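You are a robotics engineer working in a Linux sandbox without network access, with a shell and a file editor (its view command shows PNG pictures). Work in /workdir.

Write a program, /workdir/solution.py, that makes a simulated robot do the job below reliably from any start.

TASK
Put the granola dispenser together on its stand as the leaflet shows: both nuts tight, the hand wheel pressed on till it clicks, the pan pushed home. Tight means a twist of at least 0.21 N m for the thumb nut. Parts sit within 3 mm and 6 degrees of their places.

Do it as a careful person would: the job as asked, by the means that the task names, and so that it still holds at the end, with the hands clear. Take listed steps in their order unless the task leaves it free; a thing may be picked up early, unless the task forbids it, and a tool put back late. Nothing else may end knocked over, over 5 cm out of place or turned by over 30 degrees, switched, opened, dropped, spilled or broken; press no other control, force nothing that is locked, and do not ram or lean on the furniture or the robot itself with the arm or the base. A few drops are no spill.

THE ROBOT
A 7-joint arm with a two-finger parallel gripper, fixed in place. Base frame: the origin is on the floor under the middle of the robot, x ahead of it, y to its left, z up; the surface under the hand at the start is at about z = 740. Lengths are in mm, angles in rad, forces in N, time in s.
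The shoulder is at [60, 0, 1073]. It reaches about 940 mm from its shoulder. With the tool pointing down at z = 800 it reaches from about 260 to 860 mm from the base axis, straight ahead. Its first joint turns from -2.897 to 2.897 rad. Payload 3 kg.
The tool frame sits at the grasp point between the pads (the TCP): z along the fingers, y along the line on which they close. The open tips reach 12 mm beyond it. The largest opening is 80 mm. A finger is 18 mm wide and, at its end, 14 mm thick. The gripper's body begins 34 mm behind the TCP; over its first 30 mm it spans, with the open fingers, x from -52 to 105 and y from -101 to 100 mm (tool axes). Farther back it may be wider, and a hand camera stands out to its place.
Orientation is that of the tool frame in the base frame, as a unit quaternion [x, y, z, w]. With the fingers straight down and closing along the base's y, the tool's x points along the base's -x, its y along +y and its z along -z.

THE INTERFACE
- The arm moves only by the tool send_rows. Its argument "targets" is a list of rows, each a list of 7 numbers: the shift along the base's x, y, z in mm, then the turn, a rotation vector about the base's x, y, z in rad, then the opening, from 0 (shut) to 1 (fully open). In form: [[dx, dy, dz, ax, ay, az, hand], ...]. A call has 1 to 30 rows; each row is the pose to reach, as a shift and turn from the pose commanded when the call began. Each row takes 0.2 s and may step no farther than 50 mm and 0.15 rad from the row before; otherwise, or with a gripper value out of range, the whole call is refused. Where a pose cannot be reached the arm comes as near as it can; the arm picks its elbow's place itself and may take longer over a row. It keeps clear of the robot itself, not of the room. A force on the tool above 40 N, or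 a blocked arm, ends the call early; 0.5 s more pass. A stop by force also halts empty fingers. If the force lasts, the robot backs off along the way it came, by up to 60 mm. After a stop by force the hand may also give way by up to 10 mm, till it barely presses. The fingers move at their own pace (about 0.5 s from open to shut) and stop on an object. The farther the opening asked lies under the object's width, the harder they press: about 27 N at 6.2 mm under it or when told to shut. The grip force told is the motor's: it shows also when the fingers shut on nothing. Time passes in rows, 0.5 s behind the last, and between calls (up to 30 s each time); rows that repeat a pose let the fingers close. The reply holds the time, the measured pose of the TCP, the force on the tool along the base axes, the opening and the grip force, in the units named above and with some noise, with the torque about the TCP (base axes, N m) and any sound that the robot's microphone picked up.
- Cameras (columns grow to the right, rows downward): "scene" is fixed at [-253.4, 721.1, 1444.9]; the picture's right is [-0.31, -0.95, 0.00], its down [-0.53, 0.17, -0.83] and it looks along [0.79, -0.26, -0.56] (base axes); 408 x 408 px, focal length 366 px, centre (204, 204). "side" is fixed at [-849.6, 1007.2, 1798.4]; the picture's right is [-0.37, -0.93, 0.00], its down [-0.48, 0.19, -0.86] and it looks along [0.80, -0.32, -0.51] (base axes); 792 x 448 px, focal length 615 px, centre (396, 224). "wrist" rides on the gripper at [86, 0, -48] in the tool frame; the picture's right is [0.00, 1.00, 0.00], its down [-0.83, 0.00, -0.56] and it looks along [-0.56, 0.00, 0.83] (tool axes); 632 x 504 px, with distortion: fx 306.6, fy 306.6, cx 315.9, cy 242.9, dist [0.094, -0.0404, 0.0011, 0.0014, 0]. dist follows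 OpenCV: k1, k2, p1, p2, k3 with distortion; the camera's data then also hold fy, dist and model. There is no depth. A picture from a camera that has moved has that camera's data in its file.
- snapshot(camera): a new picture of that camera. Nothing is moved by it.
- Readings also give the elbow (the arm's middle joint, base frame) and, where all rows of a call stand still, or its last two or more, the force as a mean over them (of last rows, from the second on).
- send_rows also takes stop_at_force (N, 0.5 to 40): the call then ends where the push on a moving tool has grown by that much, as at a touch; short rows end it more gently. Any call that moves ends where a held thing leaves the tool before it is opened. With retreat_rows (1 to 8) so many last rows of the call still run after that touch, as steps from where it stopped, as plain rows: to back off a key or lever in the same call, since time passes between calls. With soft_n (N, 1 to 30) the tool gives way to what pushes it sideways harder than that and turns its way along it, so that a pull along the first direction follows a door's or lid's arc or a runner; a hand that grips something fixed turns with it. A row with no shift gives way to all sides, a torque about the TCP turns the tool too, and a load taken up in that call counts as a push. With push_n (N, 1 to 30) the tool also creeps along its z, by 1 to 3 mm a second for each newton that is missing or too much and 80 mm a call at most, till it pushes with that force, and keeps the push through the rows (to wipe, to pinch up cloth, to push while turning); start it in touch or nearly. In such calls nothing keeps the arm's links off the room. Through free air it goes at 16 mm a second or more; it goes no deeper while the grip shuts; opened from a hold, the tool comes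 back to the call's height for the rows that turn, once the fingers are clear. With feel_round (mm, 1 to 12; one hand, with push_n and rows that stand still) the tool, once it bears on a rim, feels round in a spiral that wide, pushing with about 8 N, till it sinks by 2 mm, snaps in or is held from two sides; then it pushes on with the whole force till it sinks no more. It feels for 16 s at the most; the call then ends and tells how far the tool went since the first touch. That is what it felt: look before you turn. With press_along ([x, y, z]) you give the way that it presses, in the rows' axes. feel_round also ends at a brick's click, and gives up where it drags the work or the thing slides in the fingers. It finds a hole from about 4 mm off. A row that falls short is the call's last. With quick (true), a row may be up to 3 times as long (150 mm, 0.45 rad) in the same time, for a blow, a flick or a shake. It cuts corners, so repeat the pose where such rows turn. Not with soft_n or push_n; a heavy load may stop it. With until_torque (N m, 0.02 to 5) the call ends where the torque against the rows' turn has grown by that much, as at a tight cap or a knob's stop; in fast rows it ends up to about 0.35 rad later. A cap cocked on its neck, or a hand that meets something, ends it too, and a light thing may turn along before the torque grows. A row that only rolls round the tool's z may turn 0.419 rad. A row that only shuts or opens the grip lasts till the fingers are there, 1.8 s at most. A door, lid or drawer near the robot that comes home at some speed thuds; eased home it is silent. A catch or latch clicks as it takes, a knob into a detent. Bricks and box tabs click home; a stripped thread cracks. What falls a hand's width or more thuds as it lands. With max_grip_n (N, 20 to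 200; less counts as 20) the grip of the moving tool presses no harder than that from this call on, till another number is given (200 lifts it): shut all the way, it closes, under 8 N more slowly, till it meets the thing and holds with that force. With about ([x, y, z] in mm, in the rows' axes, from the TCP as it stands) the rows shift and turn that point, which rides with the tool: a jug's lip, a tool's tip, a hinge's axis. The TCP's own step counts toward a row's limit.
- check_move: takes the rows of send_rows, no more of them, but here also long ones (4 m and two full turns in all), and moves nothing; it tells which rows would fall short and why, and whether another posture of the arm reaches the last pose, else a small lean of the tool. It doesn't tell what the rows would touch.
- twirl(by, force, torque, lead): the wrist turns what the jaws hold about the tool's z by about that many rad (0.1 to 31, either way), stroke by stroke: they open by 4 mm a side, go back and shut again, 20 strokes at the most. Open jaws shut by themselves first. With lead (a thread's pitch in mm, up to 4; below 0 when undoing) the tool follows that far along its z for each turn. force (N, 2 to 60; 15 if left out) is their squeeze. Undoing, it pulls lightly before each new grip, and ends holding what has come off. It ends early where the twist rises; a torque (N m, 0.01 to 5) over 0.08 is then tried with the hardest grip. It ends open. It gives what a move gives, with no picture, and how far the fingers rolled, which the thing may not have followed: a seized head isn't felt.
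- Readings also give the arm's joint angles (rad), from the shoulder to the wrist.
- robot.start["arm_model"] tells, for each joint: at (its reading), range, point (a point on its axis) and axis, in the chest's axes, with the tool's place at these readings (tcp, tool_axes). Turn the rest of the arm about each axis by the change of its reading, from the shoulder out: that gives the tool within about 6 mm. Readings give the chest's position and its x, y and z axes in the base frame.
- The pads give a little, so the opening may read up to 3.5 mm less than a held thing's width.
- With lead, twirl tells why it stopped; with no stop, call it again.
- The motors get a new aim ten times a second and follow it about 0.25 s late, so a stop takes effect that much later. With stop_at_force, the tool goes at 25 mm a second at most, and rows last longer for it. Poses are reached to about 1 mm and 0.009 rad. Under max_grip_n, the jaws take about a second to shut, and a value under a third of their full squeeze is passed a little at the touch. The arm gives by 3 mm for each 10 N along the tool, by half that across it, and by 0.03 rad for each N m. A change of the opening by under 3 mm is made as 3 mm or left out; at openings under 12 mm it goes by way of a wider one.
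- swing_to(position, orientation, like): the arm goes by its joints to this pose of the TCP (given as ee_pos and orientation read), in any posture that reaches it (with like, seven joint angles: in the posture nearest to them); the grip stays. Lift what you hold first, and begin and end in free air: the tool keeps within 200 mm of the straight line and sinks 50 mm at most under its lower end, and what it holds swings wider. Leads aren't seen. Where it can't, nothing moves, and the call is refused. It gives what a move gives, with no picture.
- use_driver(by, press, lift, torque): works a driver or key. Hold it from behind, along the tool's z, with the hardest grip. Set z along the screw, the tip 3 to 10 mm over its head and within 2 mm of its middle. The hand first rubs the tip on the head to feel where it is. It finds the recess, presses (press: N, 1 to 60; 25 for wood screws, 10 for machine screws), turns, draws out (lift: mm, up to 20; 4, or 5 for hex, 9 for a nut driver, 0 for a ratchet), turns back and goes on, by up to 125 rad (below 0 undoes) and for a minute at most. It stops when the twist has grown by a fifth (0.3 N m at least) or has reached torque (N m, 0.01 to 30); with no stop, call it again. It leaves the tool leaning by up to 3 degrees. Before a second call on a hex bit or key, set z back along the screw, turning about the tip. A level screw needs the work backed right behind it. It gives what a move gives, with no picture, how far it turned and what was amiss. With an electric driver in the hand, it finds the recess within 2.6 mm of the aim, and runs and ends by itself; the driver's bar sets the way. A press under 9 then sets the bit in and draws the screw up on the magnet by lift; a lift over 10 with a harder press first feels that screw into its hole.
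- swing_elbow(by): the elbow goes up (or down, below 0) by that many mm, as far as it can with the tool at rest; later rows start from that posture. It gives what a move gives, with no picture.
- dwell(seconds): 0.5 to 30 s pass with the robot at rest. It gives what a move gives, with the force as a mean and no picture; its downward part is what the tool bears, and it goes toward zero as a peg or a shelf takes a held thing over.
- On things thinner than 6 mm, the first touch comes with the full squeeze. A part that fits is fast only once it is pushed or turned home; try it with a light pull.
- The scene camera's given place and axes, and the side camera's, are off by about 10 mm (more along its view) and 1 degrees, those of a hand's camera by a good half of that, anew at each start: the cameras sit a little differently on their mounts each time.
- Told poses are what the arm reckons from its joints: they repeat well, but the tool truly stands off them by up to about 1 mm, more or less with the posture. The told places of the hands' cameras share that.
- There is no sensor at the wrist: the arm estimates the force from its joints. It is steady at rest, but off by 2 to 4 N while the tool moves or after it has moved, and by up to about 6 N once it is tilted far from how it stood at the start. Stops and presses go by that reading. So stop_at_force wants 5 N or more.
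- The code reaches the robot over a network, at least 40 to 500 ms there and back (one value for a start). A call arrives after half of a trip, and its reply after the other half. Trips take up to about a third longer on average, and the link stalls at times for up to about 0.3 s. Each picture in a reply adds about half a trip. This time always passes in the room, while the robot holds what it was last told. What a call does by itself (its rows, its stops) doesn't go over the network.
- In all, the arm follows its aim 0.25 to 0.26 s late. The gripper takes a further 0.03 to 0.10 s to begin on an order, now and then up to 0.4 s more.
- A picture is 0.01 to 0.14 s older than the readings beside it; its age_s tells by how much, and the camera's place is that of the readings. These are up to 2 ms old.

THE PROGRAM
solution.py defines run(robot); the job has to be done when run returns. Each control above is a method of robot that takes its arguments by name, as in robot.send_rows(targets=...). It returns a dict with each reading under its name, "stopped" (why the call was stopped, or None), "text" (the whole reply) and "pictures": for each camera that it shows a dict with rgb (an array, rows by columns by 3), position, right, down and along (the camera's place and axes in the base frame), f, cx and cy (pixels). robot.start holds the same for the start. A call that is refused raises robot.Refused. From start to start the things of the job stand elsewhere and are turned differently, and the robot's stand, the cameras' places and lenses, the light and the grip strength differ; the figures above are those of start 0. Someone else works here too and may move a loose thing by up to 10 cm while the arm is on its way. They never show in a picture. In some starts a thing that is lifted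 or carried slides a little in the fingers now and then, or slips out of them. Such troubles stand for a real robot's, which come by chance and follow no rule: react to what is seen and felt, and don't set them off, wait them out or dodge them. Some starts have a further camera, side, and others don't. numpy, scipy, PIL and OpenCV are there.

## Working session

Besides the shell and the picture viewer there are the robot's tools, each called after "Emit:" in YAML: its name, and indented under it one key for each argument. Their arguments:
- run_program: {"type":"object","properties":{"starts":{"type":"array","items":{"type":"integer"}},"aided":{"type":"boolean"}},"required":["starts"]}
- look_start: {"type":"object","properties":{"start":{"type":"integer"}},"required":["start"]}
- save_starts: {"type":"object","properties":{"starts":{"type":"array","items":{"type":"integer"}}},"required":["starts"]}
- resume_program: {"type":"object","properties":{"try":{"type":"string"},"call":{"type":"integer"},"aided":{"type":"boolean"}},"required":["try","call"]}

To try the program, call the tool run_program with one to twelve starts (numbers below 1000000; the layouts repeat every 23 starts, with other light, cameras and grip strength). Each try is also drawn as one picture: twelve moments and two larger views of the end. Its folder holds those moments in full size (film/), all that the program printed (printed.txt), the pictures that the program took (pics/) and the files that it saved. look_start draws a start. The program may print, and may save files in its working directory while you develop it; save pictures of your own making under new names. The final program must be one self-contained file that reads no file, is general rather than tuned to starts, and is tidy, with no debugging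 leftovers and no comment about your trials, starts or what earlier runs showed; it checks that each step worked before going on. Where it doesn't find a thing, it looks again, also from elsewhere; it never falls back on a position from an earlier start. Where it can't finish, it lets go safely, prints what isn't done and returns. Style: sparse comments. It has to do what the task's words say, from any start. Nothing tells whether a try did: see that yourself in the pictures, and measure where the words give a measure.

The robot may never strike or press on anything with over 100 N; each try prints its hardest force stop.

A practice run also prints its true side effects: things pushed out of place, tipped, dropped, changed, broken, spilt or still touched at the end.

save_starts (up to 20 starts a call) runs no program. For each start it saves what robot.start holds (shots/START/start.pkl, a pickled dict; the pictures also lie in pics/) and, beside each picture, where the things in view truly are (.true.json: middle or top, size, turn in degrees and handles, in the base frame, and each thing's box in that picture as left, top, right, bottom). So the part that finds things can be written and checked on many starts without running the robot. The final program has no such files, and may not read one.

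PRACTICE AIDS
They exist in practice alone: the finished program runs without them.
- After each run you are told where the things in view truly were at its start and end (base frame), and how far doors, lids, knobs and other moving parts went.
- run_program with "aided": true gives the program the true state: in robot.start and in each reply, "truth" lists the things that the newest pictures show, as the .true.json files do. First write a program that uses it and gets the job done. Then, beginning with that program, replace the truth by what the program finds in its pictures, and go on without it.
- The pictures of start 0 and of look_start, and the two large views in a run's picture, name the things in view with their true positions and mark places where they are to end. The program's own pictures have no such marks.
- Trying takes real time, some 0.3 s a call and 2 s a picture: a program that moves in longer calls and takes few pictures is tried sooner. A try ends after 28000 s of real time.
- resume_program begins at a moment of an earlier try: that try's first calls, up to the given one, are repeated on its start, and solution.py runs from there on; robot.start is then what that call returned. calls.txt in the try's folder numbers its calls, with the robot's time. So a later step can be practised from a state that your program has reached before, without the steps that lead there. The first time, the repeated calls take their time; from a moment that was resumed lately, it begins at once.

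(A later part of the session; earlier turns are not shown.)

```bash
cd /workdir; cat src/d_view.py src/e_fit.py src/e_seek.py src/f_arm.py
```

```text
# ---------------------------------------------------------------- pictures

def camera_pose(picture):
    T = shift(*picture['position'])
    u, _, v = np.linalg.svd(np.array([picture['right'], picture['down'], picture['along']], float).T)
    T[:3, :3] = u @ v
    return T


class View:
    """A picture of the hand camera, with the poses of the camera and the tool."""

    def __init__(self, picture, tool_pose, camera, opening):
        self.rgb, self.tool, self.camera, self.opening = picture['rgb'], tool_pose, camera, opening
        self.image = self.rgb.astype(np.float32)
        self.focal = np.array([picture['f'], picture.get('fy', picture['f'])])
        self.centre = np.array([picture['cx'], picture['cy']])
        self.dist = np.array(picture.get('dist', np.zeros(5)), float)

    def place_camera(self, camera):
        self.camera = camera
        self.__dict__.pop('fingers', None)

    def project(self, points):
        """Pixels of points given in the camera's frame."""
        z = np.maximum(points[..., 2], 1.0)
        x, y = np.clip(points[..., 0] / z, -1.4, 1.4), np.clip(points[..., 1] / z, -1.2, 1.2)
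        k1, k2, p1, p2, k3 = self.dist
        r2 = x * x + y * y
        radial = 1 + r2 * (k1 + r2 * (k2 + r2 * k3))
        uv = np.stack([x * radial + 2 * p1 * x * y + p2 * (r2 + 2 * x * x),
                       y * radial + p1 * (r2 + 2 * y * y) + 2 * p2 * x * y], -1)
        return uv * self.focal + self.centre - 0.5

    def inside(self, uv, margin=6):
        return np.all((uv > margin) & (uv < np.array(self.rgb.shape[1::-1]) - 1 - margin), -1)

    def normals(self, points, tangents):
        uv = self.project(points)
        along = unit(self.project(points + 0.2 * tangents) - uv)
        return uv, np.stack([-along[..., 1], along[..., 0]], -1)

    @cached_property
    def fingers(self):
        """The pixels that the fingers cover."""
        mask = np.zeros(self.rgb.shape[:2], np.uint8)
        for box in finger_solids(self.opening):
            corners = np.array(list(product(*zip(box.lo, box.hi))))
            uv = self.project(apply(inv(self.camera) @ self.tool @ box.frame, corners))
            cv2.fillConvexPoly(mask, cv2.convexHull(np.round(uv).astype(np.int32)), 1)
        return cv2.dilate(mask, np.ones((5, 5))) > 0

    @cached_property
    def edge_maps(self):
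        """How near each pixel lies to an edge, for eight directions of the edge's normal."""
        log = cv2.GaussianBlur(np.log(self.image + 50), (0, 0), 0.9)
        gx, gy = (cv2.Sobel(log, cv2.CV_32F, k, 1 - k) for k in (1, 0))
        maps = []
        for a in np.arange(8) * np.pi / 8:
            across = np.linalg.norm(gx * np.cos(a) + gy * np.sin(a), axis=2)
            along = np.linalg.norm(gy * np.cos(a) - gx * np.sin(a), axis=2)
            edge = np.clip((across - 1.5 * along - 0.06) / 0.3, 0, 1).astype(np.float32)
            maps.append(cv2.GaussianBlur(cv2.dilate(edge, np.ones((3, 3))), (0, 0), 1.3))
        return np.array(maps)

    def find_edges(self, uv, normal, reach):
        """Offset along each normal to the likeliest edge, and that edge's strength."""
        s = np.arange(-reach - 3, reach + 3.1, 0.5)
        along = np.c_[normal[:, 1], -normal[:, 0]]
        profile = 0
        for k in (-1.5, 0, 1.5):
            at = ((uv + k * along)[:, None] + s[:, None] * normal[:, None]).astype(np.float32)
            profile = profile + cv2.remap(self.image, at[..., 0], at[..., 1], cv2.INTER_CUBIC,
                                          borderMode=cv2.BORDER_REPLICATE) / 3
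        slope = ndimage.gaussian_filter1d(profile, 1.3, axis=1, order=1, mode='nearest') * 2
        g = np.linalg.norm(slope, axis=2) / (profile.mean((1, 2))[:, None] + 60) * 160
        peak = (g[:, 1:-1] >= g[:, :-2]) & (g[:, 1:-1] > g[:, 2:]) & (np.abs(s[1:-1]) <= reach)
        merit = peak * np.minimum(g[:, 1:-1], 12 + 0.2 * g[:, 1:-1]) * np.exp(-(s[1:-1] / reach) ** 2 * 1.5)
        i, rows = merit.argmax(1) + 1, np.arange(len(uv))
        a, b, c = g[rows, i - 1], g[rows, i], g[rows, i + 1]
        offset = s[i] + 0.25 * np.clip((a - c) / np.minimum(a - 2 * b + c, -1e-6), -1, 1)
        return offset, np.where(merit.max(1) > 0, b, 0)


# ---------------------------------------------------------------- fitting shapes to pictures

ON_TABLE = np.array([8, 8, 0.3, 0.002, 0.002, 0.15])
IN_HAND = np.array([1.5, 1.5, 1.5, 0.02, 0.02, 0.02])
FIXED = np.array([0.4, 0.4, 0.25, 0.0005, 0.0005, 0.002])


def outline(solids, pose, view, camera, others, step):
    """The visible edges of a thing: their points, pixels and normals in the picture."""
    to_camera = inv(camera) @ pose
    points, tangents = visible_edges(solids, inv(to_camera)[:3, 3], step, [(s, inv(pose) @ T) for s, T in others])
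    uv, normal = view.normals(apply(to_camera, points), tangents @ to_camera[:3, :3].T)
    seen = view.inside(uv) & (apply(to_camera, points)[:, 2] > 20)
    seen[seen] = ~view.fingers[tuple(np.round(uv[seen]).astype(int).T[::-1])]
    return points[seen], uv[seen], normal[seen]


def fit(solids, guess, views, spread, others=(), reaches=(6, 4, 2.5, 2), step=3.0, play=None, start=None):
    """The pose that lays a thing's edges on those in the pictures, and the share of them that is found there.

    spread is the doubt about the guess, in the thing's frame. With play, the doubt about the camera's
    mount, the views' cameras are corrected as well.
    """
    weight = 1 / np.r_[spread, np.full(6, 1e-6) if play is None else play] ** 2
    state, cameras = np.zeros(12), [view.camera for view in views]
    if start is not None:
        state[:6] = np.r_[(inv(guess) @ start)[:3, 3], rotvec(inv(guess) @ start)]
    for reach in reaches:
        pose, rows = guess @ nudge(state[:6]), []
        for view, camera in zip(views, cameras):
            camera = camera @ nudge(state[6:])
            points, uv, normal = outline(solids, pose, view, camera, others, step)
            if len(points) < 4:
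                continue
            to_camera = inv(camera) @ pose
            seen = apply(to_camera, points)
            slope = np.stack([np.sum((view.project(seen + 0.01 * e) - uv) * normal, 1) for e in (X, Y, Z)], 1) * 100
            own = slope @ to_camera[:3, :3]
            rows.append(np.c_[own, np.cross(points, own), -slope, -np.cross(seen, slope),
                              np.transpose(view.find_edges(uv, normal, reach))])
        if not rows:
            return guess, 0.0
        rows = np.vstack(rows)
        J, offset, strength = rows[:, :12], rows[:, 12], rows[:, 13]
        change = np.zeros(12)
        for _ in range(8):
            w = np.clip((strength - 1.5) / 6, 0, 1) / (1 + ((offset - J @ change) / (reach / 4)) ** 2)
            change = np.linalg.solve(J.T @ (J * w[:, None]) + np.diag(weight), J.T @ (w * offset) - weight * state)
        state += change
    if play is not None:
        for view in views:
            view.place_camera(view.camera @ nudge(state[6:]))
    found = (np.abs(offset - J @ change) < 0.9) & (strength > 2.5)
    return guess @ nudge(state[:6]), found.sum() / (len(found) + 6)


# ---------------------------------------------------------------- finding things

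# Log red/green, log blue/green and log brightness against the table's: means, then spreads.
COLOURS = {
    'table': (0, 0, 0, 0.035, 0.045, 0.45), 'red': (1.15, 0.1, -1.25, 0.42, 0.18, 0.9),
    'yellow': (0.28, -0.76, -0.15, 0.11, 0.25, 0.65), 'wood': (0.26, -0.05, -0.3, 0.075, 0.11, 0.55),
    'green': (-0.45, -0.26, -0.8, 0.12, 0.13, 0.9), 'white': (0.08, 0.16, 0.05, 0.055, 0.075, 0.6),
    'black': (0.07, 0.2, -1.55, 0.09, 0.1, 0.42), 'orange': (0.55, -0.38, -0.6, 0.13, 0.18, 0.8),
    'steel': (0.04, 0.2, -0.4, 0.07, 0.1, 1.1), 'grey': (0.03, 0.22, -0.72, 0.055, 0.065, 0.42),
    'clear': (-0.01, 0.1, -0.27, 0.08, 0.1, 0.45),
}

# The patch by which a thing is spotted: colour, height and radius.
MARKS = {
    'stand': ('grey', 40, 70), 'spout': ('steel', 35, 22), 'housing': ('white', 28, 42), 'paddle': ('red', 25, 20),
    'cover': ('white', 22, 38), 'nut': ('steel', 13, 12), 'wheel': ('black', 20, 16), 'collar': ('green', 20, 26),
    'drainer': ('wood', 18, 36), 'lid': ('black', 11, 45), 'block': ('yellow', 26, 20), 'pan': ('steel', 5, 40),
}


def tints(rgb):
    log = np.log(rgb + 4) - 0.35 * np.log(275 - rgb)
    return np.stack([log[..., 0] - log[..., 1], log[..., 2] - log[..., 1], log[..., 1]], -1)


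def likeness(tint, colour):
    mean, spread = np.split(np.array(COLOURS[colour]), 2)
    return np.exp(-0.5 * np.sum(((tint - mean) / spread) ** 2, -1))


def pixels(view, points):
    uv = view.project(apply(inv(view.camera), points))
    u, v = np.clip(np.round(uv).astype(int), 0, np.array(view.rgb.shape[1::-1]) - 1).T
    return u.T, v.T, view.inside(uv, 2)


def unhidden(view, points, others):
    eye = view.camera[:3, 3]
    u, v, seen = pixels(view, points)
    seen &= ~view.fingers[v, u]
    seen[seen] = cast(others, eye, unit(points[seen] - eye))[0] > np.linalg.norm(points[seen] - eye, axis=1)
    return seen


def colour_marks(solids, pose, view, others, table, offsets=np.zeros((1, 3))):
    """For points on a thing, shifted by each offset: how far the picture has their colour and not the table's."""
    corners = np.vstack([apply(s.frame, [s.lo, s.hi]) for s in solids if not s.drawn])
    aims = apply(pose, np.random.default_rng(0).uniform(corners.min(0), corners.max(0), (200, 3)))
    eye = view.camera[:3, 3]
    rays = unit(aims - eye)
    depth, _, colour = cast([(solids, pose)], eye, rays)
    points, colour = eye + rays[depth < np.inf] * depth[depth < np.inf, None], colour[depth < np.inf]
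    seen = unhidden(view, points, others)
    u, v, _ = pixels(view, points[seen] + offsets[:, None])
    tint, marks = tints(view.image[v, u]) - table.tint, [np.zeros((len(offsets), 3))]
    for name in set(colour[seen]):
        own = tint[:, colour[seen] == name]
        like = likeness(own, name)
        marks.append(like / (like + 0.05 + (name != 'clear') * likeness(own, 'table')))
    return np.hstack(marks)


def judge(solids, guess, views, others, table, spread=ON_TABLE, **options):
    """Fits a thing, and marks the fit from 0 to 1 by edges and colours."""
    pose, share = fit(solids, guess, views, spread, others, **options)
    colours = np.hstack([colour_marks(solids, pose, view, others, table) for view in views]).mean()
    return pose, share * min(1, colours / 0.55)


class Tabletop:
    """The table's tint in the hand camera, and its outline."""

    def __init__(self, views):
        self.tint = np.median(np.vstack([tints(view.image[:250:4, ::4]).reshape(-1, 3) for view in views]), 0)
        grid = np.mgrid[-600:1400:8, -1200:1200:8, 0:1][..., 0].transpose(1, 2, 0) + Z * TABLE
        bare = np.zeros(grid.shape[:2], bool)
        for view in views:
            u, v, seen = pixels(view, grid)
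            bare |= seen & (likeness(tints(cv2.blur(view.image, (5, 5))[v, u]) - self.tint, 'table') > 0.08)
        labels, _ = ndimage.label(ndimage.binary_opening(bare, iterations=3))
        largest = labels == np.bincount(labels[labels > 0]).argmax()
        self.sides = ConvexHull(grid[largest][:, :2]).equations

    def margin(self, points):
        return -np.max(points[..., :2] @ self.sides[:, :2].T + self.sides[:, 2], -1)


def spots(kind, views, others, table, centre, radius, count):
    """The places on the table with most of a thing's colour, each with the view that shows it best."""
    colour, height, size = MARKS[kind]
    step = max(4, size / 5)
    span = np.arange(-radius, radius + step, step)
    grid = np.stack(np.meshgrid(span + centre[0], span + centre[1], [TABLE + height]), -1)[:, :, 0]
    points, votes, weights = grid.reshape(-1, 3), [], []
    for view in views:
        u, v, seen = pixels(view, points)
        eye = view.camera[:3, 3]
        ground = eye + (points - eye) * (eye[2] - TABLE) / (eye[2] - TABLE - height)
        seen[seen] = table.margin(ground[seen]) > 12
        seen[seen] = unhidden(view, ground[seen], others)
        tint = tints(view.image[v, u]) - table.tint
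        like = likeness(tint, colour)
        vote = like / (like + 0.15 + likeness(tint, 'table')) * seen
        inner, outer, share = (ndimage.gaussian_filter(a.reshape(grid.shape[:2]), k * size / step, mode='constant')
                               for a, k in ((vote, 0.55), (vote, 1.6), (seen * 1.0, 0.7)))
        votes.append(inner - 0.8 * outer)
        weights.append(share ** 3 / np.linalg.norm(grid - view.camera[:3, 3], axis=2))
    score, found = np.max(votes, 0), []
    while len(found) < count and score.max() > 0.03:
        p = np.unravel_index(score.argmax(), score.shape)
        found.append((np.r_[grid[p][:2], TABLE], views[np.argmax([w[p] for w in weights])]))
        score[np.linalg.norm(grid - grid[p], axis=2) < size + 10] = 0
    return found


def rough_poses(solids, view, others, table, spot, span, yaws):
    """Upright poses round a spot, by how well their edges and colours meet the picture's."""
    line = np.linspace(-span, span, 2 * int(min(span / 2.5, 9)) + 1)
    offsets = np.stack(np.meshgrid(line, line, [0]), -1).reshape(-1, 3)
    found = []
    for yaw in yaws:
        pose = level(*spot, yaw)
        points, _, normal = outline(solids, pose, view, view.camera, others, max(4, span / 5))
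        u, v, seen = pixels(view, apply(pose, points) + offsets[:, None])
        way = np.round(np.arctan2(normal[:, 1], normal[:, 0]) / np.pi * 8).astype(int) % 8
        score = (view.edge_maps[way, v, u] * seen).sum(1) / (seen.sum(1) + 8)
        score += colour_marks(solids, pose, view, others, table, offsets).mean(1)
        found.append((score.max(), shift(*offsets[score.argmax()]) @ pose))
    return [pose for _, pose in sorted(found, key=lambda f: -f[0])]


def seek(kind, views, others, table, centre, radius, yaws=None, count=7):
    """The best upright pose of a thing within radius of centre, and a mark from 0 to 1 for it."""
    solids, size = SOUGHT.get(kind, SOLIDS[kind]), MARKS[kind][2]
    if yaws is None:
        yaws = [0] if kind in ROUND else np.arange(0, 2 * np.pi / REPEATS.get(kind, 1), min(0.2, 5.5 / size))
    best, best_mark = None, 0.0
    for spot, view in spots(kind, views, others, table, centre, radius, count):
        for guess in rough_poses(solids, view, others, table, spot, 0.7 * size + 6, yaws)[:3]:
            pose, mark = judge(solids, guess, views, others, table, step=max(3, size / 14))
            if mark > best_mark:
                best, best_mark = pose, mark
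        if best_mark > 0.72:
            break
    return best, best_mark


def seek_leaflet(views, stand, table):
    """The leaflet's board is an obstacle behind the work: white inside its border, and not outside."""
    board = SOLIDS['leaflet'][0]
    half, along, up = board.hi[0], np.linspace(-1, 1, 17), np.linspace(15, 120, 4)
    inner, outer = (apply(board.frame, [(half * a, 0, -k) for a in along]
                          + [(side * (half + k), 0, h) for side in (-1, 1) for h in up]) for k in (-7, 7))
    offsets = np.mgrid[-500:500:10, 60:400:7, 0:1].reshape(3, -1).T
    whites = [cv2.blur(likeness(tints(view.image) - table.tint, 'white'), (3, 3)) for view in views]
    found = []
    for yaw in np.arange(-0.4, 0.41, 0.04):
        contrast, seen = 0, 1e-6
        for view, white in zip(views, whites):
            (u, v, a), (s, t, b) = (pixels(view, apply(stand, apply(turn(Z * yaw), p) + offsets[:, None]))
                                    for p in (inner, outer))
            clear = a & b & ~view.fingers[v, u] & ~view.fingers[t, s]
            contrast, seen = contrast + (white[v, u] - white[t, s]) * clear, seen + clear
        score = np.mean(contrast / seen, 1)
        found.append((score.max(), stand @ level(*offsets[score.argmax()], yaw)))
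    return fit(SOLIDS['leaflet'], max(found, key=lambda f: f[0])[1], views, ON_TABLE, step=8, reaches=(8, 5, 3))


# ---------------------------------------------------------------- the arm's geometry

def tool(point, heading, tilt=0.0):
    """A tool pose: the hand camera looks along the heading and the fingers lean that way by tilt."""
    return shift(*point) @ turn(Z * heading) @ turn(Y * (np.pi - tilt))


def back(T, distance):
    return T @ shift(z=-distance)


def raised(T, height):
    return shift(z=height) @ T


def skin(xs, ys, zs, r, step=11):
    """Balls of radius r that line a box."""
    axes = [np.linspace(a + r, b - r, max(2, int((b - a - 2 * r) / step + 1.8))) for a, b in (xs, ys, zs)]
    grid = np.stack(np.meshgrid(*axes, indexing='ij'), -1)
    shell = np.ones(grid.shape[:3], bool)
    shell[1:-1, 1:-1, 1:-1] = False
    return np.c_[grid[shell], np.full(shell.sum(), r)]


def hand_balls():
    camera = skin(both(13), both(13), (-28, 0), 4)
    camera[:, :3] = apply(shift(86, 0, -48) @ turn(Y * -0.596), camera[:, :3])
    balls = [skin(both(21), both(102), (-64, -34), 6), skin(both(27), both(100), (-100, -64), 12, 18),
             skin((-52, -20), both(19), (-88, -36), 5), camera]
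    balls.append([(x, 0, -92 + (x - 25) * 0.42, 9) for x in range(30, 90, 10)])
    balls.append([(30 * np.cos(a), 30 * np.sin(a), -112, 15) for a in np.arange(12) * np.pi / 6])
    balls.append([(0, 0, z, 46) for z in range(-140, -240, -22)] + [(0, -62, -120, 28), (0, 60, -100, 15)])
    return np.vstack(balls)


def finger_balls(opening):
    balls = [(x, opening / 2 + y, z, 3) for x in (-6, 0, 6) for y in (3, 11) for z in (9, 3, -3)]
    balls += [(x, opening / 2 + y, z, 5) for x in (-5.5, 5.5) for y, z in ((13, -11), (16, -19), (20, -27))]
    balls = np.array(balls, float)
    return np.vstack([balls, balls * [1, -1, 1, 1]])


def body_balls(solids):
    points = edge_points(solids, Z * 1e4, 10)[0]
    return np.c_[points, np.ones(len(points))]


def placed(T, balls):
    return np.c_[apply(T, balls[:, :3]), balls[:, 3]]


HAND = hand_balls()


class Kinematics:
    def __init__(self, start):
        model = start['arm_model']
        chest = shift(*start['chest position'])
        chest[:3, :3] = np.array(start['chest axes']).T
        self.zero = np.array(model['at'])
        self.low, self.high = np.array(model['range']).T + [[0.04], [-0.04]]
        self.points, self.axes = apply(chest, model['point']), unit(model['axis']) @ chest[:3, :3].T
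        self.home = shift(*model['tcp'])
        self.home[:3, :3] = Rotation.from_matrix(np.array(model['tool_axes']).T).as_matrix()
        self.home = chest @ self.home
        self.shoulder = self.points[0]

    def forward(self, q):
        """The tool's pose, and each joint's point and axis."""
        T, points, axes = np.eye(4), np.empty((7, 3)), np.empty((7, 3))
        for i in range(7):
            points[i], axes[i] = T[:3, :3] @ self.points[i] + T[:3, 3], T[:3, :3] @ self.axes[i]
            step = turn(self.axes[i] * (q[i] - self.zero[i]))
            step[:3, 3] = self.points[i] - step[:3, :3] @ self.points[i]
            T = T @ step
        return T @ self.home, points, axes

    def azimuth(self, point):
        return np.arctan2(point[1] - self.shoulder[1], point[0] - self.shoulder[0])

    def around(self, azimuth, radius, z):
        return np.array([self.shoulder[0] + radius * np.cos(azimuth), self.shoulder[1] + radius * np.sin(azimuth), z])

    def stretch(self, T):
        """The least distance from shoulder to wrist for this tool pose."""
        flange = T[:3, 3] - 207 * T[:3, 2] - self.shoulder
        along = flange @ T[:3, 2]
        return np.hypot(along, np.linalg.norm(flange - along * T[:3, 2]) - 88)

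    def within_reach(self, T, limit=700):
        inward = -unit(np.r_[T[:2, 3] - self.shoulder[:2], 0])
        for _ in range(12):
            T = shift(*inward * max(0, self.stretch(T) - limit)) @ T
        return T

    def solve(self, T, seed=None):
        """Joint angles for a pose, elbow up unless a seed is given; None if there are none."""
        if self.stretch(T) > 718:
            return None
        if seed is None:
            azimuth = self.azimuth(T[:3, 3] - 207 * T[:3, 2])
            roll = wrap(azimuth - np.arctan2(-T[0, 1], T[1, 1]) + 0.785) - 0.785
            seed = np.array([azimuth, 0.4, 0, 1.8, 0, 0.9, roll])
        q = np.array(seed, float)
        for _ in range(80):
            now, points, axes = self.forward(q)
            error = np.r_[(T[:3, 3] - now[:3, 3]) / 300, cv2.Rodrigues(T[:3, :3] @ now[:3, :3].T)[0][:, 0]]
            if np.abs(error).max() < 5e-4:
                return q
            J = np.vstack([np.cross(axes, now[:3, 3] - points).T / 300, axes.T]) * [1, 1, 0.25, 1, 1, 1, 1]
            step = J.T @ np.linalg.solve(J @ J.T + 2e-4 * np.eye(6), error) * [1, 1, 0.25, 1, 1, 1, 1]
            q = np.clip(q + step / max(1, np.abs(step).max() / 0.3), self.low, self.high)
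        return None

    def balls(self, q, on_tool):
        T, points, axes = self.forward(q)
        wrist, elbow, flange = points[4], points[3], T[:3, 3] - 207 * T[:3, 2]
        links = [wrist, (wrist + flange) / 2] + [wrist + k * (elbow - wrist) for k in (0.6, 0.75, 0.9, 1)]
        links += [wrist + 72 * axes[5] + k * (elbow - wrist) for k in (0, 0.15, 0.3, 0.45)]
        return np.vstack([placed(T, on_tool), np.c_[links, np.full(len(links), 58)]])


def clearance(balls, things, limit=60.0):
    """The least distance from the balls to the table and to the (solids, pose) pairs."""
    least = min(limit, (balls[:, 2] - balls[:, 3]).min() - TABLE)
    low = balls[balls[:, 2] - balls[:, 3] < TABLE + 340 + limit]
    for solids, T in things:
        close = low[np.linalg.norm(low[:, :2] - T[:2, 3], axis=1) < 360]
        for solid in solids:
            if solid.drawn or not len(close):
                continue
            local = apply(inv(T @ solid.frame), close[:, :3])
            near = np.maximum(solid.lo - local, local - solid.hi).max(1) - close[:, 3] < least
            if near.any():
                least = min(least, (solid.distance(local[near]) - close[near, 3]).min())
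    return least
```

```bash
cd /workdir; cat src/g_move.py src/h_cell.py src/i_grips.py src/j_plan.py
```

```text
# ---------------------------------------------------------------- moving

class Failed(Exception):
    """A step that didn't work."""


class Slipped(Failed):
    """The held part has left the fingers."""


def blend(A, B, k):
    T = turn(rotvec(B @ inv(A)) * k) @ A
    T[:3, 3] = A[:3, 3] + (B[:3, 3] - A[:3, 3]) * k
    return T


def paced(poses, step, swing):
    """Resamples a run of poses into rows that speed up and slow down gently."""
    lengths = [max(d / step, a / swing) for d, a in map(gap, poses[:-1], poses[1:])]
    marks = np.r_[0, np.cumsum(np.maximum(lengths, 1e-6))]
    ramp = 3 if step > 8 else 1
    n = int(marks[-1] + ramp) if marks[-1] > 1 / ramp else 1
    speed = np.minimum(1, (np.minimum(np.arange(n), np.arange(n)[::-1]) + 1) / ramp)
    rows = []
    for s in np.cumsum(speed) / speed.sum() * marks[-1]:
        i = min(np.searchsorted(marks, s), len(poses) - 1)
        rows.append(blend(poses[i - 1], poses[i], (s - marks[i - 1]) / (marks[i] - marks[i - 1])))
    return rows


class Arm:
    """Keeps the measured pose, the commanded one (aim), and the hand camera's told and true mounts."""

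    def __init__(self, robot):
        self.robot, self.kin, self.grip = robot, Kinematics(robot.start), 1.0
        self.note(robot.start)
        self.told_mount = self.mount = inv(self.pose) @ camera_pose(robot.start['pictures']['wrist'])

    def note(self, reply):
        self.reply = reply
        self.pose = shift(*reply['ee_pos'])
        self.pose[:3, :3] = Rotation.from_quat(reply['orientation']).as_matrix()
        self.aim = self.pose
        self.joints, self.opening = np.array(reply['joint angles']), reply['opening']
        self.force = np.array(reply['contact_force'])
        if 'left the tool' in (reply.get('stopped') or ''):
            raise Slipped('it slipped out of the fingers')
        return reply

    def send(self, poses, **options):
        """Runs through the poses; False if the arm was stopped or fell short."""
        for first in range(0, len(poses), 30):
            part = poses[first:first + 30]
            rows = [[*map(float, T[:3, 3] - self.aim[:3, 3]), *map(float, rotvec(T @ inv(self.aim))), self.grip]
                    for T in part]
            reply = self.note(self.robot.send_rows(targets=rows, **options))
            distance, angle = gap(self.pose, part[-1])
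            if reply['stopped'] or ('out of reach' in reply['text'] and distance > 3):
                return False
            if np.linalg.norm(self.force) > 4 and 'push_n' not in options:
                self.aim = part[-1]
            elif distance < 1.6 and angle < 0.02:
                self.aim = blend(part[-1], self.pose, 0.25)
        return True

    def line(self, T, step=20.0, **options):
        return self.send(paced([self.aim, T], step, min(0.1, step / 80)), **options)

    def set_opening(self, opening, **options):
        self.grip = float(np.clip(opening / 80, 0, 1))
        self.send([self.aim] * 3, **options)

    def take_posture(self, joints):
        try:
            self.note(self.robot.swing_to(position=self.aim[:3, 3].tolist(), like=joints.tolist(),
                                          orientation=Rotation.from_matrix(self.aim[:3, :3]).as_quat().tolist()))
        except self.robot.Refused:
            pass

    def snapshot(self):
        picture = self.robot.snapshot(camera='wrist')['pictures']['wrist']
        self.pose = camera_pose(picture) @ inv(self.told_mount)
        return View(picture, self.pose, self.pose @ self.mount, self.opening)


# ---------------------------------------------------------------- the work place

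def kind(name):
    return name.split()[-1]


def turns(name):
    """The turns about its axis that leave a part as it was."""
    return [turn(Z * a) for a in np.arange(24 if kind(name) in ROUND else 1) * np.pi / 12]


class Cell:
    """What stands where, and the arm's ways between it."""

    def __init__(self, robot):
        self.arm = Arm(robot)
        self.kin = self.arm.kin
        self.poses, self.mounted = {}, {}
        self.held = self.in_hand = self.table = None

    def things(self, *without):
        poses = {**self.poses, **{name: self.poses['stand'] @ T for name, T in self.mounted.items()}}
        return [(SOLIDS[kind(name)], T) for name, T in poses.items() if name not in without]

    def on_tool(self):
        balls = [HAND, finger_balls(self.arm.opening)]
        if self.held:
            balls.append(placed(self.in_hand, body_balls(SOLIDS[kind(self.held)])))
        return np.vstack(balls)

    def routes(self, start, goal):
        def hub(T, radius, z):
            azimuth = self.kin.azimuth(T[:3, 3])
            return shift(*self.kin.around(azimuth, radius, z) - T[:3, 3]) @ T

        def above(T, z):
            return self.kin.within_reach(raised(T, max(0, z - T[2, 3])))

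        yield []
        top = max(start[2, 3], goal[2, 3])
        for height in (0, 40, 90, 150, 230):
            for vias in ([above(start, top + height)], [above(goal, top + height)],
                         [above(start, top + height), above(goal, top + height)]):
                yield vias
            for lead in ([], [above(start, start[2, 3] + 60)], [back(start, 60)]):
                z = max(top + height, TABLE + 180)
                yield lead + [hub(start, 500, z), hub(goal, 500, z)]
                yield lead + [hub(start, 500, z), hub(goal, 500, z), back(goal, 60)]

    def plan(self, goal, margin):
        on_tool, things = self.on_tool(), self.things()
        first, last = self.kin.solve(self.arm.aim), self.kin.solve(goal)
        if first is None or abs(first[6] - self.arm.joints[6]) > 2:
            first = self.kin.solve(self.arm.aim, self.arm.joints)
        if first is None or last is None:
            return None
        ends = [(self.kin.forward(q)[0], clearance(self.kin.balls(q, on_tool), things)) for q in (first, last)]

        def is_clear(q):
            T = self.kin.forward(q)[0]
            need = min(margin, *(room - 2 + 0.15 * gap(T, end)[0] for end, room in ends))
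            return clearance(self.kin.balls(q, on_tool), things, margin + 1) >= need

        for vias in self.routes(self.arm.aim, goal):
            stops = [first, *map(self.kin.solve, vias), last]
            if any(q is None for q in stops):
                continue
            path = [q for a, b in zip(stops, stops[1:])
                    for q in np.linspace(a, b, int(np.abs((b - a) * [1, 1, 1, 1, .5, .5, .2]).max() / 0.03) + 2)[1:]]
            if all(map(is_clear, path[::5] + path)):
                return path
        return None

    def travel(self, goal):
        """Goes to a pose by a way that keeps clear of everything known."""
        path = self.plan(goal, 30) or self.plan(goal, 12)
        if not path:
            raise Failed('no free way')
        poses = [self.arm.aim] + [self.kin.forward(q)[0] for q in path[:-1]] + [goal]
        self.move(paced(poses, 30 if self.held else 40, 0.12))
        if np.abs(self.arm.joints - path[-1]).max() > 0.4:
            self.arm.take_posture(path[-1])

    def move(self, poses):
        if not self.arm.send(poses):
            raise Failed(f"the arm was stopped ({self.arm.reply['stopped'] or 'out of reach'})")

    def line(self, T, step=20.0):
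        self.move(paced([self.arm.aim, T], step, min(0.1, step / 80)))

    def viewpoint(self, point, swing, tilt, distance):
        """The tool pose that aims the camera at a point."""
        T = tool(np.zeros(3), self.kin.azimuth(point) + swing, tilt)
        return self.kin.within_reach(shift(*point - apply(T @ self.arm.mount, Z * distance)) @ T)

    def look_from(self, T):
        self.travel(T)
        return self.arm.snapshot()

    def overview(self, azimuth, radius=500):
        return [self.look_from(tool(self.kin.around(a, radius, TABLE + 370), a, 0.0))
                for a in azimuth + np.array([-0.42, 0, 0.42])]

    def find_stand(self):
        scene = self.arm.robot.start['pictures']['scene']
        eye, along = np.array(scene['position']), np.array(scene['along'])
        first = self.kin.azimuth(eye + along * (TABLE - eye[2]) / along[2])
        for azimuth in first + np.array([0, 0.15, -0.8, 0.8]):
            views = self.overview(azimuth)
            self.table = Tabletop(views)
            for view in views[1], views[0], views[2]:
                ahead = self.kin.azimuth(view.tool[:3, 3])
                pose, mark = seek('stand', [view], [], self.table, self.kin.around(ahead, 700, 0), 280,
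                                  yaws=ahead - np.pi / 2 + np.arange(-0.8, 0.81, 0.08), count=4)
                if mark > 0.5 and self.calibrate(pose, views, (14, 10, 6, 4, 3, 2)):
                    return views
        raise Failed('the stand was not found')

    def calibrate(self, guess, views, reaches):
        """Fits the stand together with the hand camera's mount."""
        for view in views:
            view.place_camera(view.tool @ self.arm.mount)
        pose, share = fit(SOLIDS['stand'], guess, views, ON_TABLE * [2, 2, 2, 1, 1, 1], reaches=reaches,
                          play=np.array([6, 6, 6, 0.012, 0.012, 0.012]))
        if share > 0.55:
            self.poses['stand'], self.arm.mount = pose, inv(views[0].tool) @ views[0].camera
        return share > 0.55

    def survey(self):
        views = self.find_stand()
        self.poses['leaflet'] = seek_leaflet(views, self.poses['stand'], self.table)[0]
        middle = apply(self.poses['stand'], Z * 90)
        close = [self.look_from(self.viewpoint(middle, *way))
                 for way in ((2.7, -0.5, 290), (1.3, -0.2, 290), (0, 0.25, 300), (-1.4, -0.2, 290))]
        if not self.calibrate(self.poses['stand'], views + close, (10, 6, 4, 3, 2, 2)):
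            raise Failed('the stand was not seen well')
        for name in ('paddle', 'tag', 'collar', 'hopper', 'lid', 'cover', 'housing', 'pan', 'spout', 'wheel',
                     'left nut', 'right nut'):
            self.search(name, views, self.poses['stand'][:3, 3], 520)

    def search(self, name, views, centre, radius):
        """Notes where a loose part stands in the views; False if it isn't seen."""
        holder = HOLDERS.get(name)
        pose, mark = seek(holder or kind(name), views, self.things(name, holder), self.table, centre, radius)
        if mark < 0.45:
            return False
        if REPEATS.get(holder or name) == 2 and pose[:3, 1] @ self.poses['stand'][:3, 1] < 0:
            pose = pose @ turn(Z * np.pi)
        if holder:
            self.poses[holder], pose = pose, raised(pose, PERCH[name])
        self.poses[name] = pose
        return True


# ---------------------------------------------------------------- grips and seats

class Grip:
    """A tool pose in a part's frame, the part's width there, and the pose and opening with which to come."""

    def __init__(self, pose, width, opening, cost):
        self.pose = self.entry = pose
        self.width, self.opening, self.cost = width, min(opening, 80), cost

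    def askew(self, vector, cost):
        """The same grip entered askew: the part turns into it as the fingers shut."""
        grip = Grip(self.pose, self.width, self.opening, self.cost + cost)
        grip.entry = shift(*self.pose[:3, 3]) @ turn(vector) @ shift(*-self.pose[:3, 3]) @ self.pose
        return grip


def pinches(point, headings, tilts, width, floor, cost=0.0):
    """Grips at each heading and tilt, raised so that the fingers' corners stay above the floor."""
    grips = []
    for heading, tilt, room in product(headings, np.radians(tilts), (8, 4)):
        z = max(point[2], floor + 12 * np.cos(tilt) + 8.7 * abs(np.sin(tilt)))
        grips.append(Grip(tool((*point[:2], z), heading, tilt), width, width + 2 * room,
                          cost + 2.3 * abs(tilt) + (8 - room) / 4))
    return grips


LENGTHWISE, CROSSWISE = (0, np.pi), (np.pi / 2, -np.pi / 2)
SLIGHT, STEEP = (0, 10, -10, 20, -20), (0, 10, 20, 25, 30, 35, -10, -20, -30, -35, -40, -45, -50, -55)

GRIPS = {
    'spout': pinches((0, 0, 40), [0], SLIGHT, 48, 28.5),
    'housing': pinches((0, 0, 29), LENGTHWISE, SLIGHT, 58, 2),
    'paddle': pinches((0, 0, 44), CROSSWISE, SLIGHT, 25.6, 31) + pinches((0, 0, 42), LENGTHWISE, [0], 47.4, 30, 1),
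    'cover': pinches((0, 0, 28), LENGTHWISE, SLIGHT, 58, 2),
    'nut': pinches((0, 0, 15), [0], [0], 27.2, 2),
    'wheel': pinches((0, 0, 18), [0], (-40, -45), 36.6, 2.5),
    'collar': pinches((0, 0, 26), [0], SLIGHT, 56, 15),
    'hopper': pinches((0, 51, 104), [0], STEEP, 2.5, 0) + pinches((0, -51, 104), [0], STEEP, 2.5, 0),
    'lid': pinches((0, 0, 28), [0], STEEP, 21.8, 16.5),
    'tag': pinches((-16, 0, 37), [0], (5, 10, 15, 20, 30), 3.6, 20)
    + pinches((-16, 0, 37), [np.pi], (-10, -20, -30, -40), 3.6, 20),
    'pan': pinches((0, -64, 0), [np.pi / 2], (15, 20), 26, 2),
}
GRIPS['tag'] += [grip.askew(X * a, 30 * a) for grip in GRIPS['tag'][::2] for a in np.radians((5, 10, 16, 22, 27))]

# Holds by which a thing that can't be taken where it stands is slid over the table.
DRAWS = {name: pinches((0, 0, z), headings, STEEP, width, 2.5) for name, z, headings, width in (
    ('spout', 18, [0], 37), ('housing', 18, LENGTHWISE, 58), ('cover', 16, LENGTHWISE, 58), ('nut', 14, [0], 27.2),
    ('wheel', 17, [0], 36.6), ('collar', 20, [0], 56), ('paddle', 24, CROSSWISE, 46.4))}
DRAWS['lid'] = GRIPS['lid']
DRAWS['pan'] = [grip for y, width in ((-58.5, 22), (48.8, 2.5))
                for grip in pinches((0, y, 0), LENGTHWISE, STEEP, width, 3.5)]
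DRAWS['block'] = pinches((0, 0, 14), CROSSWISE, STEEP + (5, 15, -15), 70, 2)[::2]
DRAWS['block'] += [grip.askew(Z * 0.17, 1.5) for grip in DRAWS['block']]

AXLE = SHELF_TOP + 36.2
SEATS = {
    'spout': shift(z=SHELF_TOP - 26.8), 'housing': shift(z=SHELF_TOP), 'paddle': shift(z=AXLE - PADDLE_AXIS),
    'cover': shift(z=158.4), 'left nut': shift(-STUD_X, 0, 166), 'right nut': shift(STUD_X, 0, 166),
    'wheel': shift(0, -36, AXLE) @ turn(X * np.pi / 2), 'collar': shift(z=184.6), 'hopper': shift(z=185),
    'lid': shift(z=289.2), 'tag': shift(SLOT_X, SLOT_Y, BASE_TOP), 'pan': shift(0, 4, BASE_TOP),
}


# ---------------------------------------------------------------- choosing grips

class Planner(Cell):
    def pose_cost(self, T, opening, things, way=None):
        """How awkward a tool pose is, with the last stretch of its way in; inf if it can't be taken."""
        q = self.kin.solve(T)
        if q is None:
            return np.inf
        body, tips, fingers = 20, 3, finger_balls(opening)
        for distance in (0, 12, 30, 55):
            at = back(T, distance) if way is None else shift(*way * distance) @ T
            joints = self.kin.solve(at, q)
            if joints is None:
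                return np.inf
            body = clearance(self.kin.balls(joints, HAND), things, body)
            tips = clearance(placed(at, fingers), things, tips)
            if body < 2.5 or tips < 0.5:
                return np.inf
        stretch = max(0, self.kin.stretch(T) - 690) / 16
        stop = max(0, 0.3 - min((q - self.kin.low).min(), (self.kin.high - q).min())) * 8
        return 12 / body + (3 - tips) * 0.5 + stretch ** 2 + stop + 0.15 * abs(q[6])

    def best_turn(self, name, pose, grip_pose, opening, things, way=None):
        """The cheapest of a part's equal poses for this grip, with its cost."""
        things = things + [(SOLIDS[kind(name)], pose)]
        options = [pose @ T for T in turns(name)]
        costs = [self.pose_cost(T @ grip_pose, opening, things, way) for T in options]
        return min(costs), options[int(np.argmin(costs))]

    def choose_grip(self, name, pose, target, things, limit=np.inf):
        """The cost of the grip that serves best both at the part's pose and at its target, and that grip."""
        best = limit, None, None
        for grip in sorted(GRIPS[kind(name)], key=lambda g: g.cost):
            if grip.cost + 1.2 > best[0]:
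                break
            cost, turned = self.best_turn(name, pose, grip.entry, grip.opening, things)
            if cost + grip.cost < best[0]:
                cost += self.best_turn(name, target, grip.pose, grip.width + 8, self.things(name), target[:3, 2])[0]
                if cost + grip.cost < best[0]:
                    best = cost + grip.cost, grip, turned
        return best

    def choose_draw(self, name, target):
        """A hold on a part or its block, and a slide over the table after which the part can be taken."""
        mover = HOLDERS.get(name, name)
        start, things = self.poses[mover], self.things(name, mover)
        holds = []
        for grip in DRAWS.get(kind(mover), []):
            cost, pose = self.best_turn(mover, start, grip.entry, grip.opening, self.things(mover))
            holds.append((cost + grip.cost, grip, pose))
        holds = sorted((hold for hold in holds if hold[0] < np.inf), key=lambda hold: hold[0])[:4]
        body = body_balls(SOUGHT.get(mover, SOLIDS[kind(mover)]))
        inward, best = self.kin.azimuth(start[:3, 3]) + np.pi, (np.inf, None, None, None)
        lengths, spins = ((40, 25), (0, 0.2, 0.4)) if mover != name else ((70, 110, 150, 35), (0, 0.5, -0.5))
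        for spin, swerve, length in product(spins, (0, -0.5, 0.5, -1, 1), lengths):
            way = length * np.array([np.cos(inward + swerve), np.sin(inward + swerve), 0])
            slides = [shift(*start[:3, 3] + k * way) @ turn(Z * k * spin) @ shift(*-start[:3, 3])
                      for k in np.linspace(0, 1, 7)[1:]]
            if any(clearance(placed(raised(T @ start, 5), body), things) < 3.9 for T in slides):
                continue
            for cost, grip, pose in holds:
                ends = pose @ grip.entry, slides[-1] @ pose @ grip.pose
                cost = max(cost, *(grip.cost + self.pose_cost(blend(*ends, k), grip.opening, things)
                                   for k in (0.33, 0.67, 1)))
                if cost < best[0]:
                    rest = things + [(SOLIDS[mover], slides[-1] @ start)] if mover != name else things
                    cost += self.choose_grip(name, slides[-1] @ self.poses[name], target, rest, best[0] - cost)[0]
                    if cost < best[0] - 0.3:
                        best = cost, grip, pose, slides[-1]
                    break
        return best
```

```bash
cd /workdir; cat src/k_hand.py tmp/dev.py tmp/run1.py tmp/sheet.py; ls runs/010_start1 runs/010_start1/pics runs/010_start1/film; cat runs/010_start1/calls.txt | tail -12 | cut -c1-200
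```

```text
# ---------------------------------------------------------------- picking and placing

class Handler(Planner):
    def relocate(self, name):
        """Looks for a loose part again: round where it was, then over the whole table."""
        last = self.poses.pop(name, None)
        self.poses.pop(HOLDERS.get(name), None)
        if last is not None:
            spot = np.r_[last[:2, 3], TABLE]
            for swing, tilt in ((0, -0.2), (0.7, 0.0)):
                if self.search(name, [self.look_from(self.viewpoint(spot, swing, tilt, 400))], spot, 170):
                    return
        stand = self.poses['stand'][:3, 3]
        for swing, radius in ((0.1, 500), (-0.25, 380), (0.3, 580)):
            if self.search(name, self.overview(self.kin.azimuth(stand) + swing, radius), stand, 650):
                return
        raise Failed('it was not found')

    def confirm(self, name, view):
        """Refits a loose part in a close view; False if it isn't where it was."""
        holder = HOLDERS.get(name)
        for what in (holder, name) if holder else (name,):
            guess = raised(self.poses[holder], PERCH[name]) if holder and what == name else self.poses[what]
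            pose, mark = judge(SOUGHT.get(what, SOLIDS[kind(what)]), guess, [view], self.things(name, holder),
                               self.table, reaches=(12, 8, 5, 3, 2), step=2.0)
            if mark < 0.42:
                return False
            self.poses[what] = pose
        return True

    def grasp(self, name, mover, grip, turned):
        """Looks at a thing once more and shuts the fingers on it; False if it wasn't there to be held."""
        arm, turning = self.arm, inv(self.poses[mover]) @ turned
        arm.set_opening(grip.opening)
        view = self.look_from(back(turned @ grip.entry, 60))
        if not self.confirm(name, view):
            self.relocate(name)
            return False
        T = self.poses[mover] @ turning @ grip.entry
        if gap(T, turned @ grip.entry)[0] > 8 or self.pose_cost(T, grip.opening - 1, self.things()) == np.inf:
            return False
        self.line(back(T, 55), 10)
        if arm.line(back(T, 30), 5, stop_at_force=8) and arm.line(T, 2.5, stop_at_force=7):
            arm.set_opening(0)
            if -4.5 < arm.opening - grip.width < 3 and arm.opening > 0.3:
                return True
            arm.set_opening(grip.opening)
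        arm.line(back(arm.pose, 60))
        return False

    def draw(self, name, grip, turned, slide):
        """Slides a part, or the block that it stands in, to where the part can be taken."""
        mover = HOLDERS.get(name, name)
        if self.grasp(name, mover, grip, turned):
            start = self.arm.aim
            self.arm.line(raised(slide @ turned @ grip.pose, 0.7), 8)
            for what in {name, mover}:
                self.poses[what] = self.arm.pose @ inv(start @ inv(grip.entry) @ grip.pose) @ self.poses[what]
            self.arm.set_opening(grip.opening)
            self.line(back(self.arm.aim, 60))

    def pick(self, name, target):
        for _ in range(8):
            if name not in self.poses:
                self.relocate(name)
            cost, grip, turned = self.choose_grip(name, self.poses[name], target, self.things(name))
            if cost > 6:
                other, *draw = self.choose_draw(name, target)
                if other < cost:
                    self.draw(name, *draw)
                    continue
            if grip is None:
                raise Failed('no grip within reach')
            if self.grasp(name, name, grip, turned):
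                self.held, self.in_hand, self.grip = name, inv(grip.pose), grip
                del self.poses[name]
                self.line(raised(self.arm.aim, 14), 4)
                self.line(raised(self.arm.aim, 45), 15)
                return
        raise Failed('it could not be gripped')

    def assembly(self):
        return SOLIDS['stand'] + [solid for name, T in self.mounted.items() for solid in moved(SOLIDS[kind(name)], T)]

    def sight(self):
        """Measures, in one picture, how the part lies in the fingers and where the stand is."""
        view = self.arm.snapshot()
        solids = SOLIDS[kind(self.held)]
        part, share = fit(solids, view.tool @ self.in_hand, [view], IN_HAND, self.things(), (10, 6, 4, 3, 2), 1.5)
        self.in_hand = inv(view.tool) @ part
        others = [(solids, part)] + self.things('stand', *self.mounted)
        stand, share = fit(self.assembly(), self.poses['stand'], [view], FIXED, others, (5, 3, 2), 2.0)
        if share > 0.4:
            self.poses['stand'] = stand

    def tool_at(self, seat, height=0.0):
        """The tool pose that holds the part this high over its seat."""
        return self.poses['stand'] @ seat @ shift(z=height) @ inv(self.in_hand)

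    def height_over(self, seat):
        return (inv(self.poses['stand'] @ seat) @ self.arm.pose @ self.in_hand)[2, 3]

    def bring(self, seat, height):
        """Carries the part to this height over its seat and lines it up; gives the seat as it is turned."""
        stand = self.poses['stand']
        cost, pose = self.best_turn(self.held, stand @ seat, inv(self.in_hand), self.grip.width + 8, self.things(),
                                    (stand @ seat)[:3, 2])
        if cost == np.inf:
            raise Failed('its place is out of reach')
        seat = inv(stand) @ pose
        self.travel(self.tool_at(seat, height + 25))
        self.sight()
        self.line(self.tool_at(seat, height), 8)
        self.sight()
        return seat

    def lower(self, seat, entry, force=6):
        """Lowers the part into its seat, slowly where it may touch; gives the height at which it stopped."""
        self.line(self.tool_at(seat, entry + 3), 3)
        before, height = np.inf, entry + 3
        while height > 0.8 and before - height > 1:
            heights = [height]
            while heights[-1] > -3:
                heights.append(heights[-1] - (1.2 if heights[-1] > entry - 5 or heights[-1] < 6 else 2.5))
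            self.arm.send([self.tool_at(seat, h) for h in heights[1:]], stop_at_force=force)
            before, height = height, self.height_over(seat)
        return height

    def let_go(self):
        self.arm.set_opening(self.grip.width + 9)
        self.held = None
        self.line(back(self.arm.aim, 12), 5)
        self.line(back(self.arm.aim, 40))

    def put(self, name, entry):
        self.pick(name, self.poses['stand'] @ SEATS[name])
        seat = self.bring(SEATS[name], entry + 8)
        for _ in range(5):
            if self.lower(seat, entry) < 2:
                self.mounted[name] = seat
                self.let_go()
                return
            self.line(self.tool_at(seat, entry + 6), 6)
            self.sight()
        raise Failed('it does not go in')


# ======== development hooks
import pickle as _pk, traceback as _tb
_log=open('log.txt','w',buffering=1)
def L(*a): print(*a,file=_log)
_J=[None];_n=[0,0]
def _six(T): return ' '.join(f'{v:.1f}' for v in T[:3,3])+' / '+' '.join(f'{v:.1f}' for v in np.degrees(rotvec(T)))
class _Rob:
    def __init__(s,r): s._r=r;s.start=r.start;s.Refused=r.Refused
    def __getattr__(s,k):
        f=getattr(s._r,k)
        def g(**kw):
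            _n[0]+=1
            r=f(**kw)
            if k=='snapshot': _n[1]+=1;_J[0].truth=r.get('truth');return r
            t=[l for l in r['text'].split('\n') if not l.startswith(('time','ee_pos','orientation','contact_force','wrist_torque','opening','finger_force','joint','elbow','chest'))]
            o={a:b for a,b in kw.items() if a not in('targets','position','orientation','like')}
            L(f"  #{_n[0]} {k[:5]}{len(kw.get('targets',[])) or ''} {o or ''} t{r['time']:.0f} p{r['ee_pos']} F{np.round(r['contact_force'],1).tolist()} o{r['opening']} g{r['finger_force']}",' '.join(t)[:330])
            return r
        return g
_fit0=fit;_quiet=[0];_shots=[]
def fit(solids,guess,views,spread,others=(),*a,**k):
    P,q=_fit0(solids,guess,views,spread,others,*a,**k)
    if not _quiet[0]:
        n=next((n for n,s in {**SOLIDS,**{a+'+':b for a,b in SOUGHT.items()}}.items() if s is solids),'asm')
        L(f'    fit{len(_shots)} {n} q{q:.2f} d {_six(inv(guess)@P)}')
        v=views[-1];_,uv,_=outline(solids,P,v,v.camera,others,2)
        if not hasattr(v,'num'):
            v.num=len(_shots);_pk.dump({a:b for a,b in v.__dict__.items() if a not in('image','fingers','edge_maps')},open(f'v{v.num:03d}.pkl','wb'))
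        _shots.append((n,v.num,guess,P,q,uv));_pk.dump(_shots,open('fits.pkl','wb'))
    return P,q
_seek0=seek
def seek(*a,**k):
    _quiet[0]+=1
    P,m=_seek0(*a,**k);_quiet[0]-=1
    L(f'    seek {a[0]} {m:.2f}',None if P is None else _six(P));return P,m
def _wrap(cls,name,show=None):
    f=getattr(cls,name)
    def g(self,*a,**k):
        L(name,*[x for x in a if isinstance(x,(str,int,float))])
        try: r=f(self,*a,**k)
        except Exception as e: L(name,'RAISED',repr(e));raise
        if show: L(name,'->',show(self,r,a))
        return r
    setattr(cls,name,g)
_tl=lambda g:g and f't{np.degrees(np.arcsin(-g.pose[2,0])):.0f}/a{np.degrees(gap(g.pose,g.entry)[1]):.0f} w{g.width}'
_wrap(Handler,'pick');_wrap(Handler,'relocate');_wrap(Handler,'grasp',lambda s,r,a:(r,_tl(a[2])))
_wrap(Handler,'choose_draw',lambda s,r,a:(round(r[0],1),_tl(r[1])))
_wrap(Handler,'lower',lambda s,r,a:(r,_six(inv(s.poses['stand']@a[0])@s.arm.pose@s.in_hand)))
_wrap(Handler,'sight',lambda s,r,a:'in hand '+_six(s.grip.pose@s.in_hand)+' stand '+_six(s.poses['stand']))
def _save(j,tag):
    L('STATE',tag,'call',_n[0])
    _pk.dump(dict(poses=j.poses,mounted=j.mounted,table=j.table.__dict__,mount=j.arm.mount,told=j.arm.told_mount,grip=j.arm.grip,kin=j.kin.__dict__),open(f'state_{tag}.pkl','wb'))
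def _load(cls,robot,path):
    d=_pk.load(open(path,'rb'))
    j=cls.__new__(cls);a=j.arm=Arm.__new__(Arm);a.robot=robot
    a.kin=j.kin=Kinematics.__new__(Kinematics);a.kin.__dict__=d['kin'];a.grip=d['grip'];a.mount=d['mount'];a.told_mount=d['told']
    j.poses,j.mounted=d['poses'],d['mounted'];j.held=j.in_hand=None
    j.table=Tabletop.__new__(Tabletop);j.table.__dict__=d['table']
    _J[0]=j;a.note(robot.dwell(seconds=0.5))
    return j

def run(robot):
    j=_load(Handler,_Rob(robot),'/workdir/runs/009_start1/state_paddle.pkl')
    for n in ('cover','block','tag'): j.poses[n]=j.poses[n]@turn(Z*np.pi)
    try:
        for k in range(3):
            try: j.put('cover',24.6);break
            except Slipped:
                j.poses['cover']=j.arm.pose@j.in_hand;j.held=None;j.relocate('cover')
        _save(j,'cover')
        n='left nut'
        j.pick(n,j.poses['stand']@SEATS[n])
        seat=j.bring(SEATS[n],25)
        j.lower(seat,17)
        j.sight()
        L(j.arm.reply['text'])
        r=j.arm.note(j.arm.robot.twirl(by=6.3,force=15,torque=0.3,lead=1.25));L(r['text'])
        j.sight()
    except Exception: L(_tb.format_exc());print('failed')
import pickle,sys,cv2,numpy as np
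d=sys.argv[1];F=pickle.load(open(f'{d}/fits.pkl','rb'));cols=int(sys.argv[2]);sc=float(sys.argv[3])
nums=[]
for a in sys.argv[4:]:
    for i in (range(int(a.split('-')[0]),int(a.split('-')[1])+1) if '-' in a else [int(a)]):
        if i<len(F) and F[i][1] not in nums: nums.append(F[i][1])
ims=[]
for n in nums:
    im=cv2.resize(pickle.load(open(f'{d}/v{n:03d}.pkl','rb'))['rgb'][...,::-1],None,fx=sc,fy=sc,interpolation=cv2.INTER_CUBIC).copy()
    fs=[(i,f) for i,f in enumerate(F) if f[1]==n]
    for k,(i,f) in enumerate(fs):
        for u in ((f[5]+.5)*sc).astype(int): cv2.rectangle(im,tuple(map(int,u)),(int(u[0]+(sc>1.2)),int(u[1]+(sc>1.2))),[(255,0,255),(255,255,0),(0,255,255)][k%3],-1)
    im=im[::-1,::-1].copy()
    cv2.putText(im,' '.join(f'{i}:{f[0]} {f[4]:.2f}' for i,f in fs)[:70],(4,im.shape[0]-8),0,.5,(255,255,255),1)
    ims.append(im)
while len(ims)%cols: ims.append(ims[0]*0)
cv2.imwrite('/workdir/tmp/a.png',np.vstack([np.hstack(ims[i:i+cols]) for i in range(0,len(ims),cols)]))
runs/010_start1:
calls.txt
film
film.png
fits.pkl
log.txt
pics
printed.txt
solution.py
state_cover.pkl
v000.pkl
v001.pkl
v002.pkl
v003.pkl
v005.pkl
v007.pkl
v008.pkl
v010.pkl
v012.pkl
v014.pkl

runs/010_start1/film:
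00_0s.png
01_27s.png
02_54s.png
03_73s.png
04_94s.png
05_114s.png
06_136s.png
07_163s.png
08_195s.png
09_230s.png
10_272s.png
11_347s.png

runs/010_start1/pics:
100_wrist.json
100_wrist.png
110_wrist.json
110_wrist.png
114_wrist.json
114_wrist.png
125_wrist.json
125_wrist.png
129_wrist.json
129_wrist.png
139_wrist.json
139_wrist.png
141_wrist.json
141_wrist.png
152_wrist.json
152_wrist.png
161_wrist.json
161_wrist.png
163_wrist.json
163_wrist.png
168_wrist.json
168_wrist.png
171_wrist.json
171_wrist.png
128 275.4 s send_rows
129 277.4 s send_rows
130 284.3 s send_rows
131 284.6 s snapshot
132 286.5 s send_rows
133 286.8 s snapshot
134 288.3 s send_rows
135 291.1 s send_rows
136 292.2 s send_rows
137 292.4 s snapshot
138 346.1 s twirl
139 346.3 s snapshot
```

```bash
cd /workdir; python3 tmp/sheet.py runs/010_start1 2 1.3 8-15; ls start0/pics; ls tmp
```

```text
000_scene.json
000_scene.png
000_side.json
000_side.png
000_wrist.json
000_wrist.png
a.png
b.png
c1.py
c2.py
c3.py
c4.py
c5.py
c6.py
c7.py
c8.py
cal.pkl
col.pkl
dev.py
g1.py
g2.py
g3.py
lib0.py
m1.py
m2.py
m_scene.png
m_side.png
m_wrist.png
measure.py
models_p.py
mont.py
off.py
run1.py
run_fine.py
run_survey.py
sheet.py
show.py
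state.json
t1.py
tab.py
tri.py
v1.py
worlds.pkl
```

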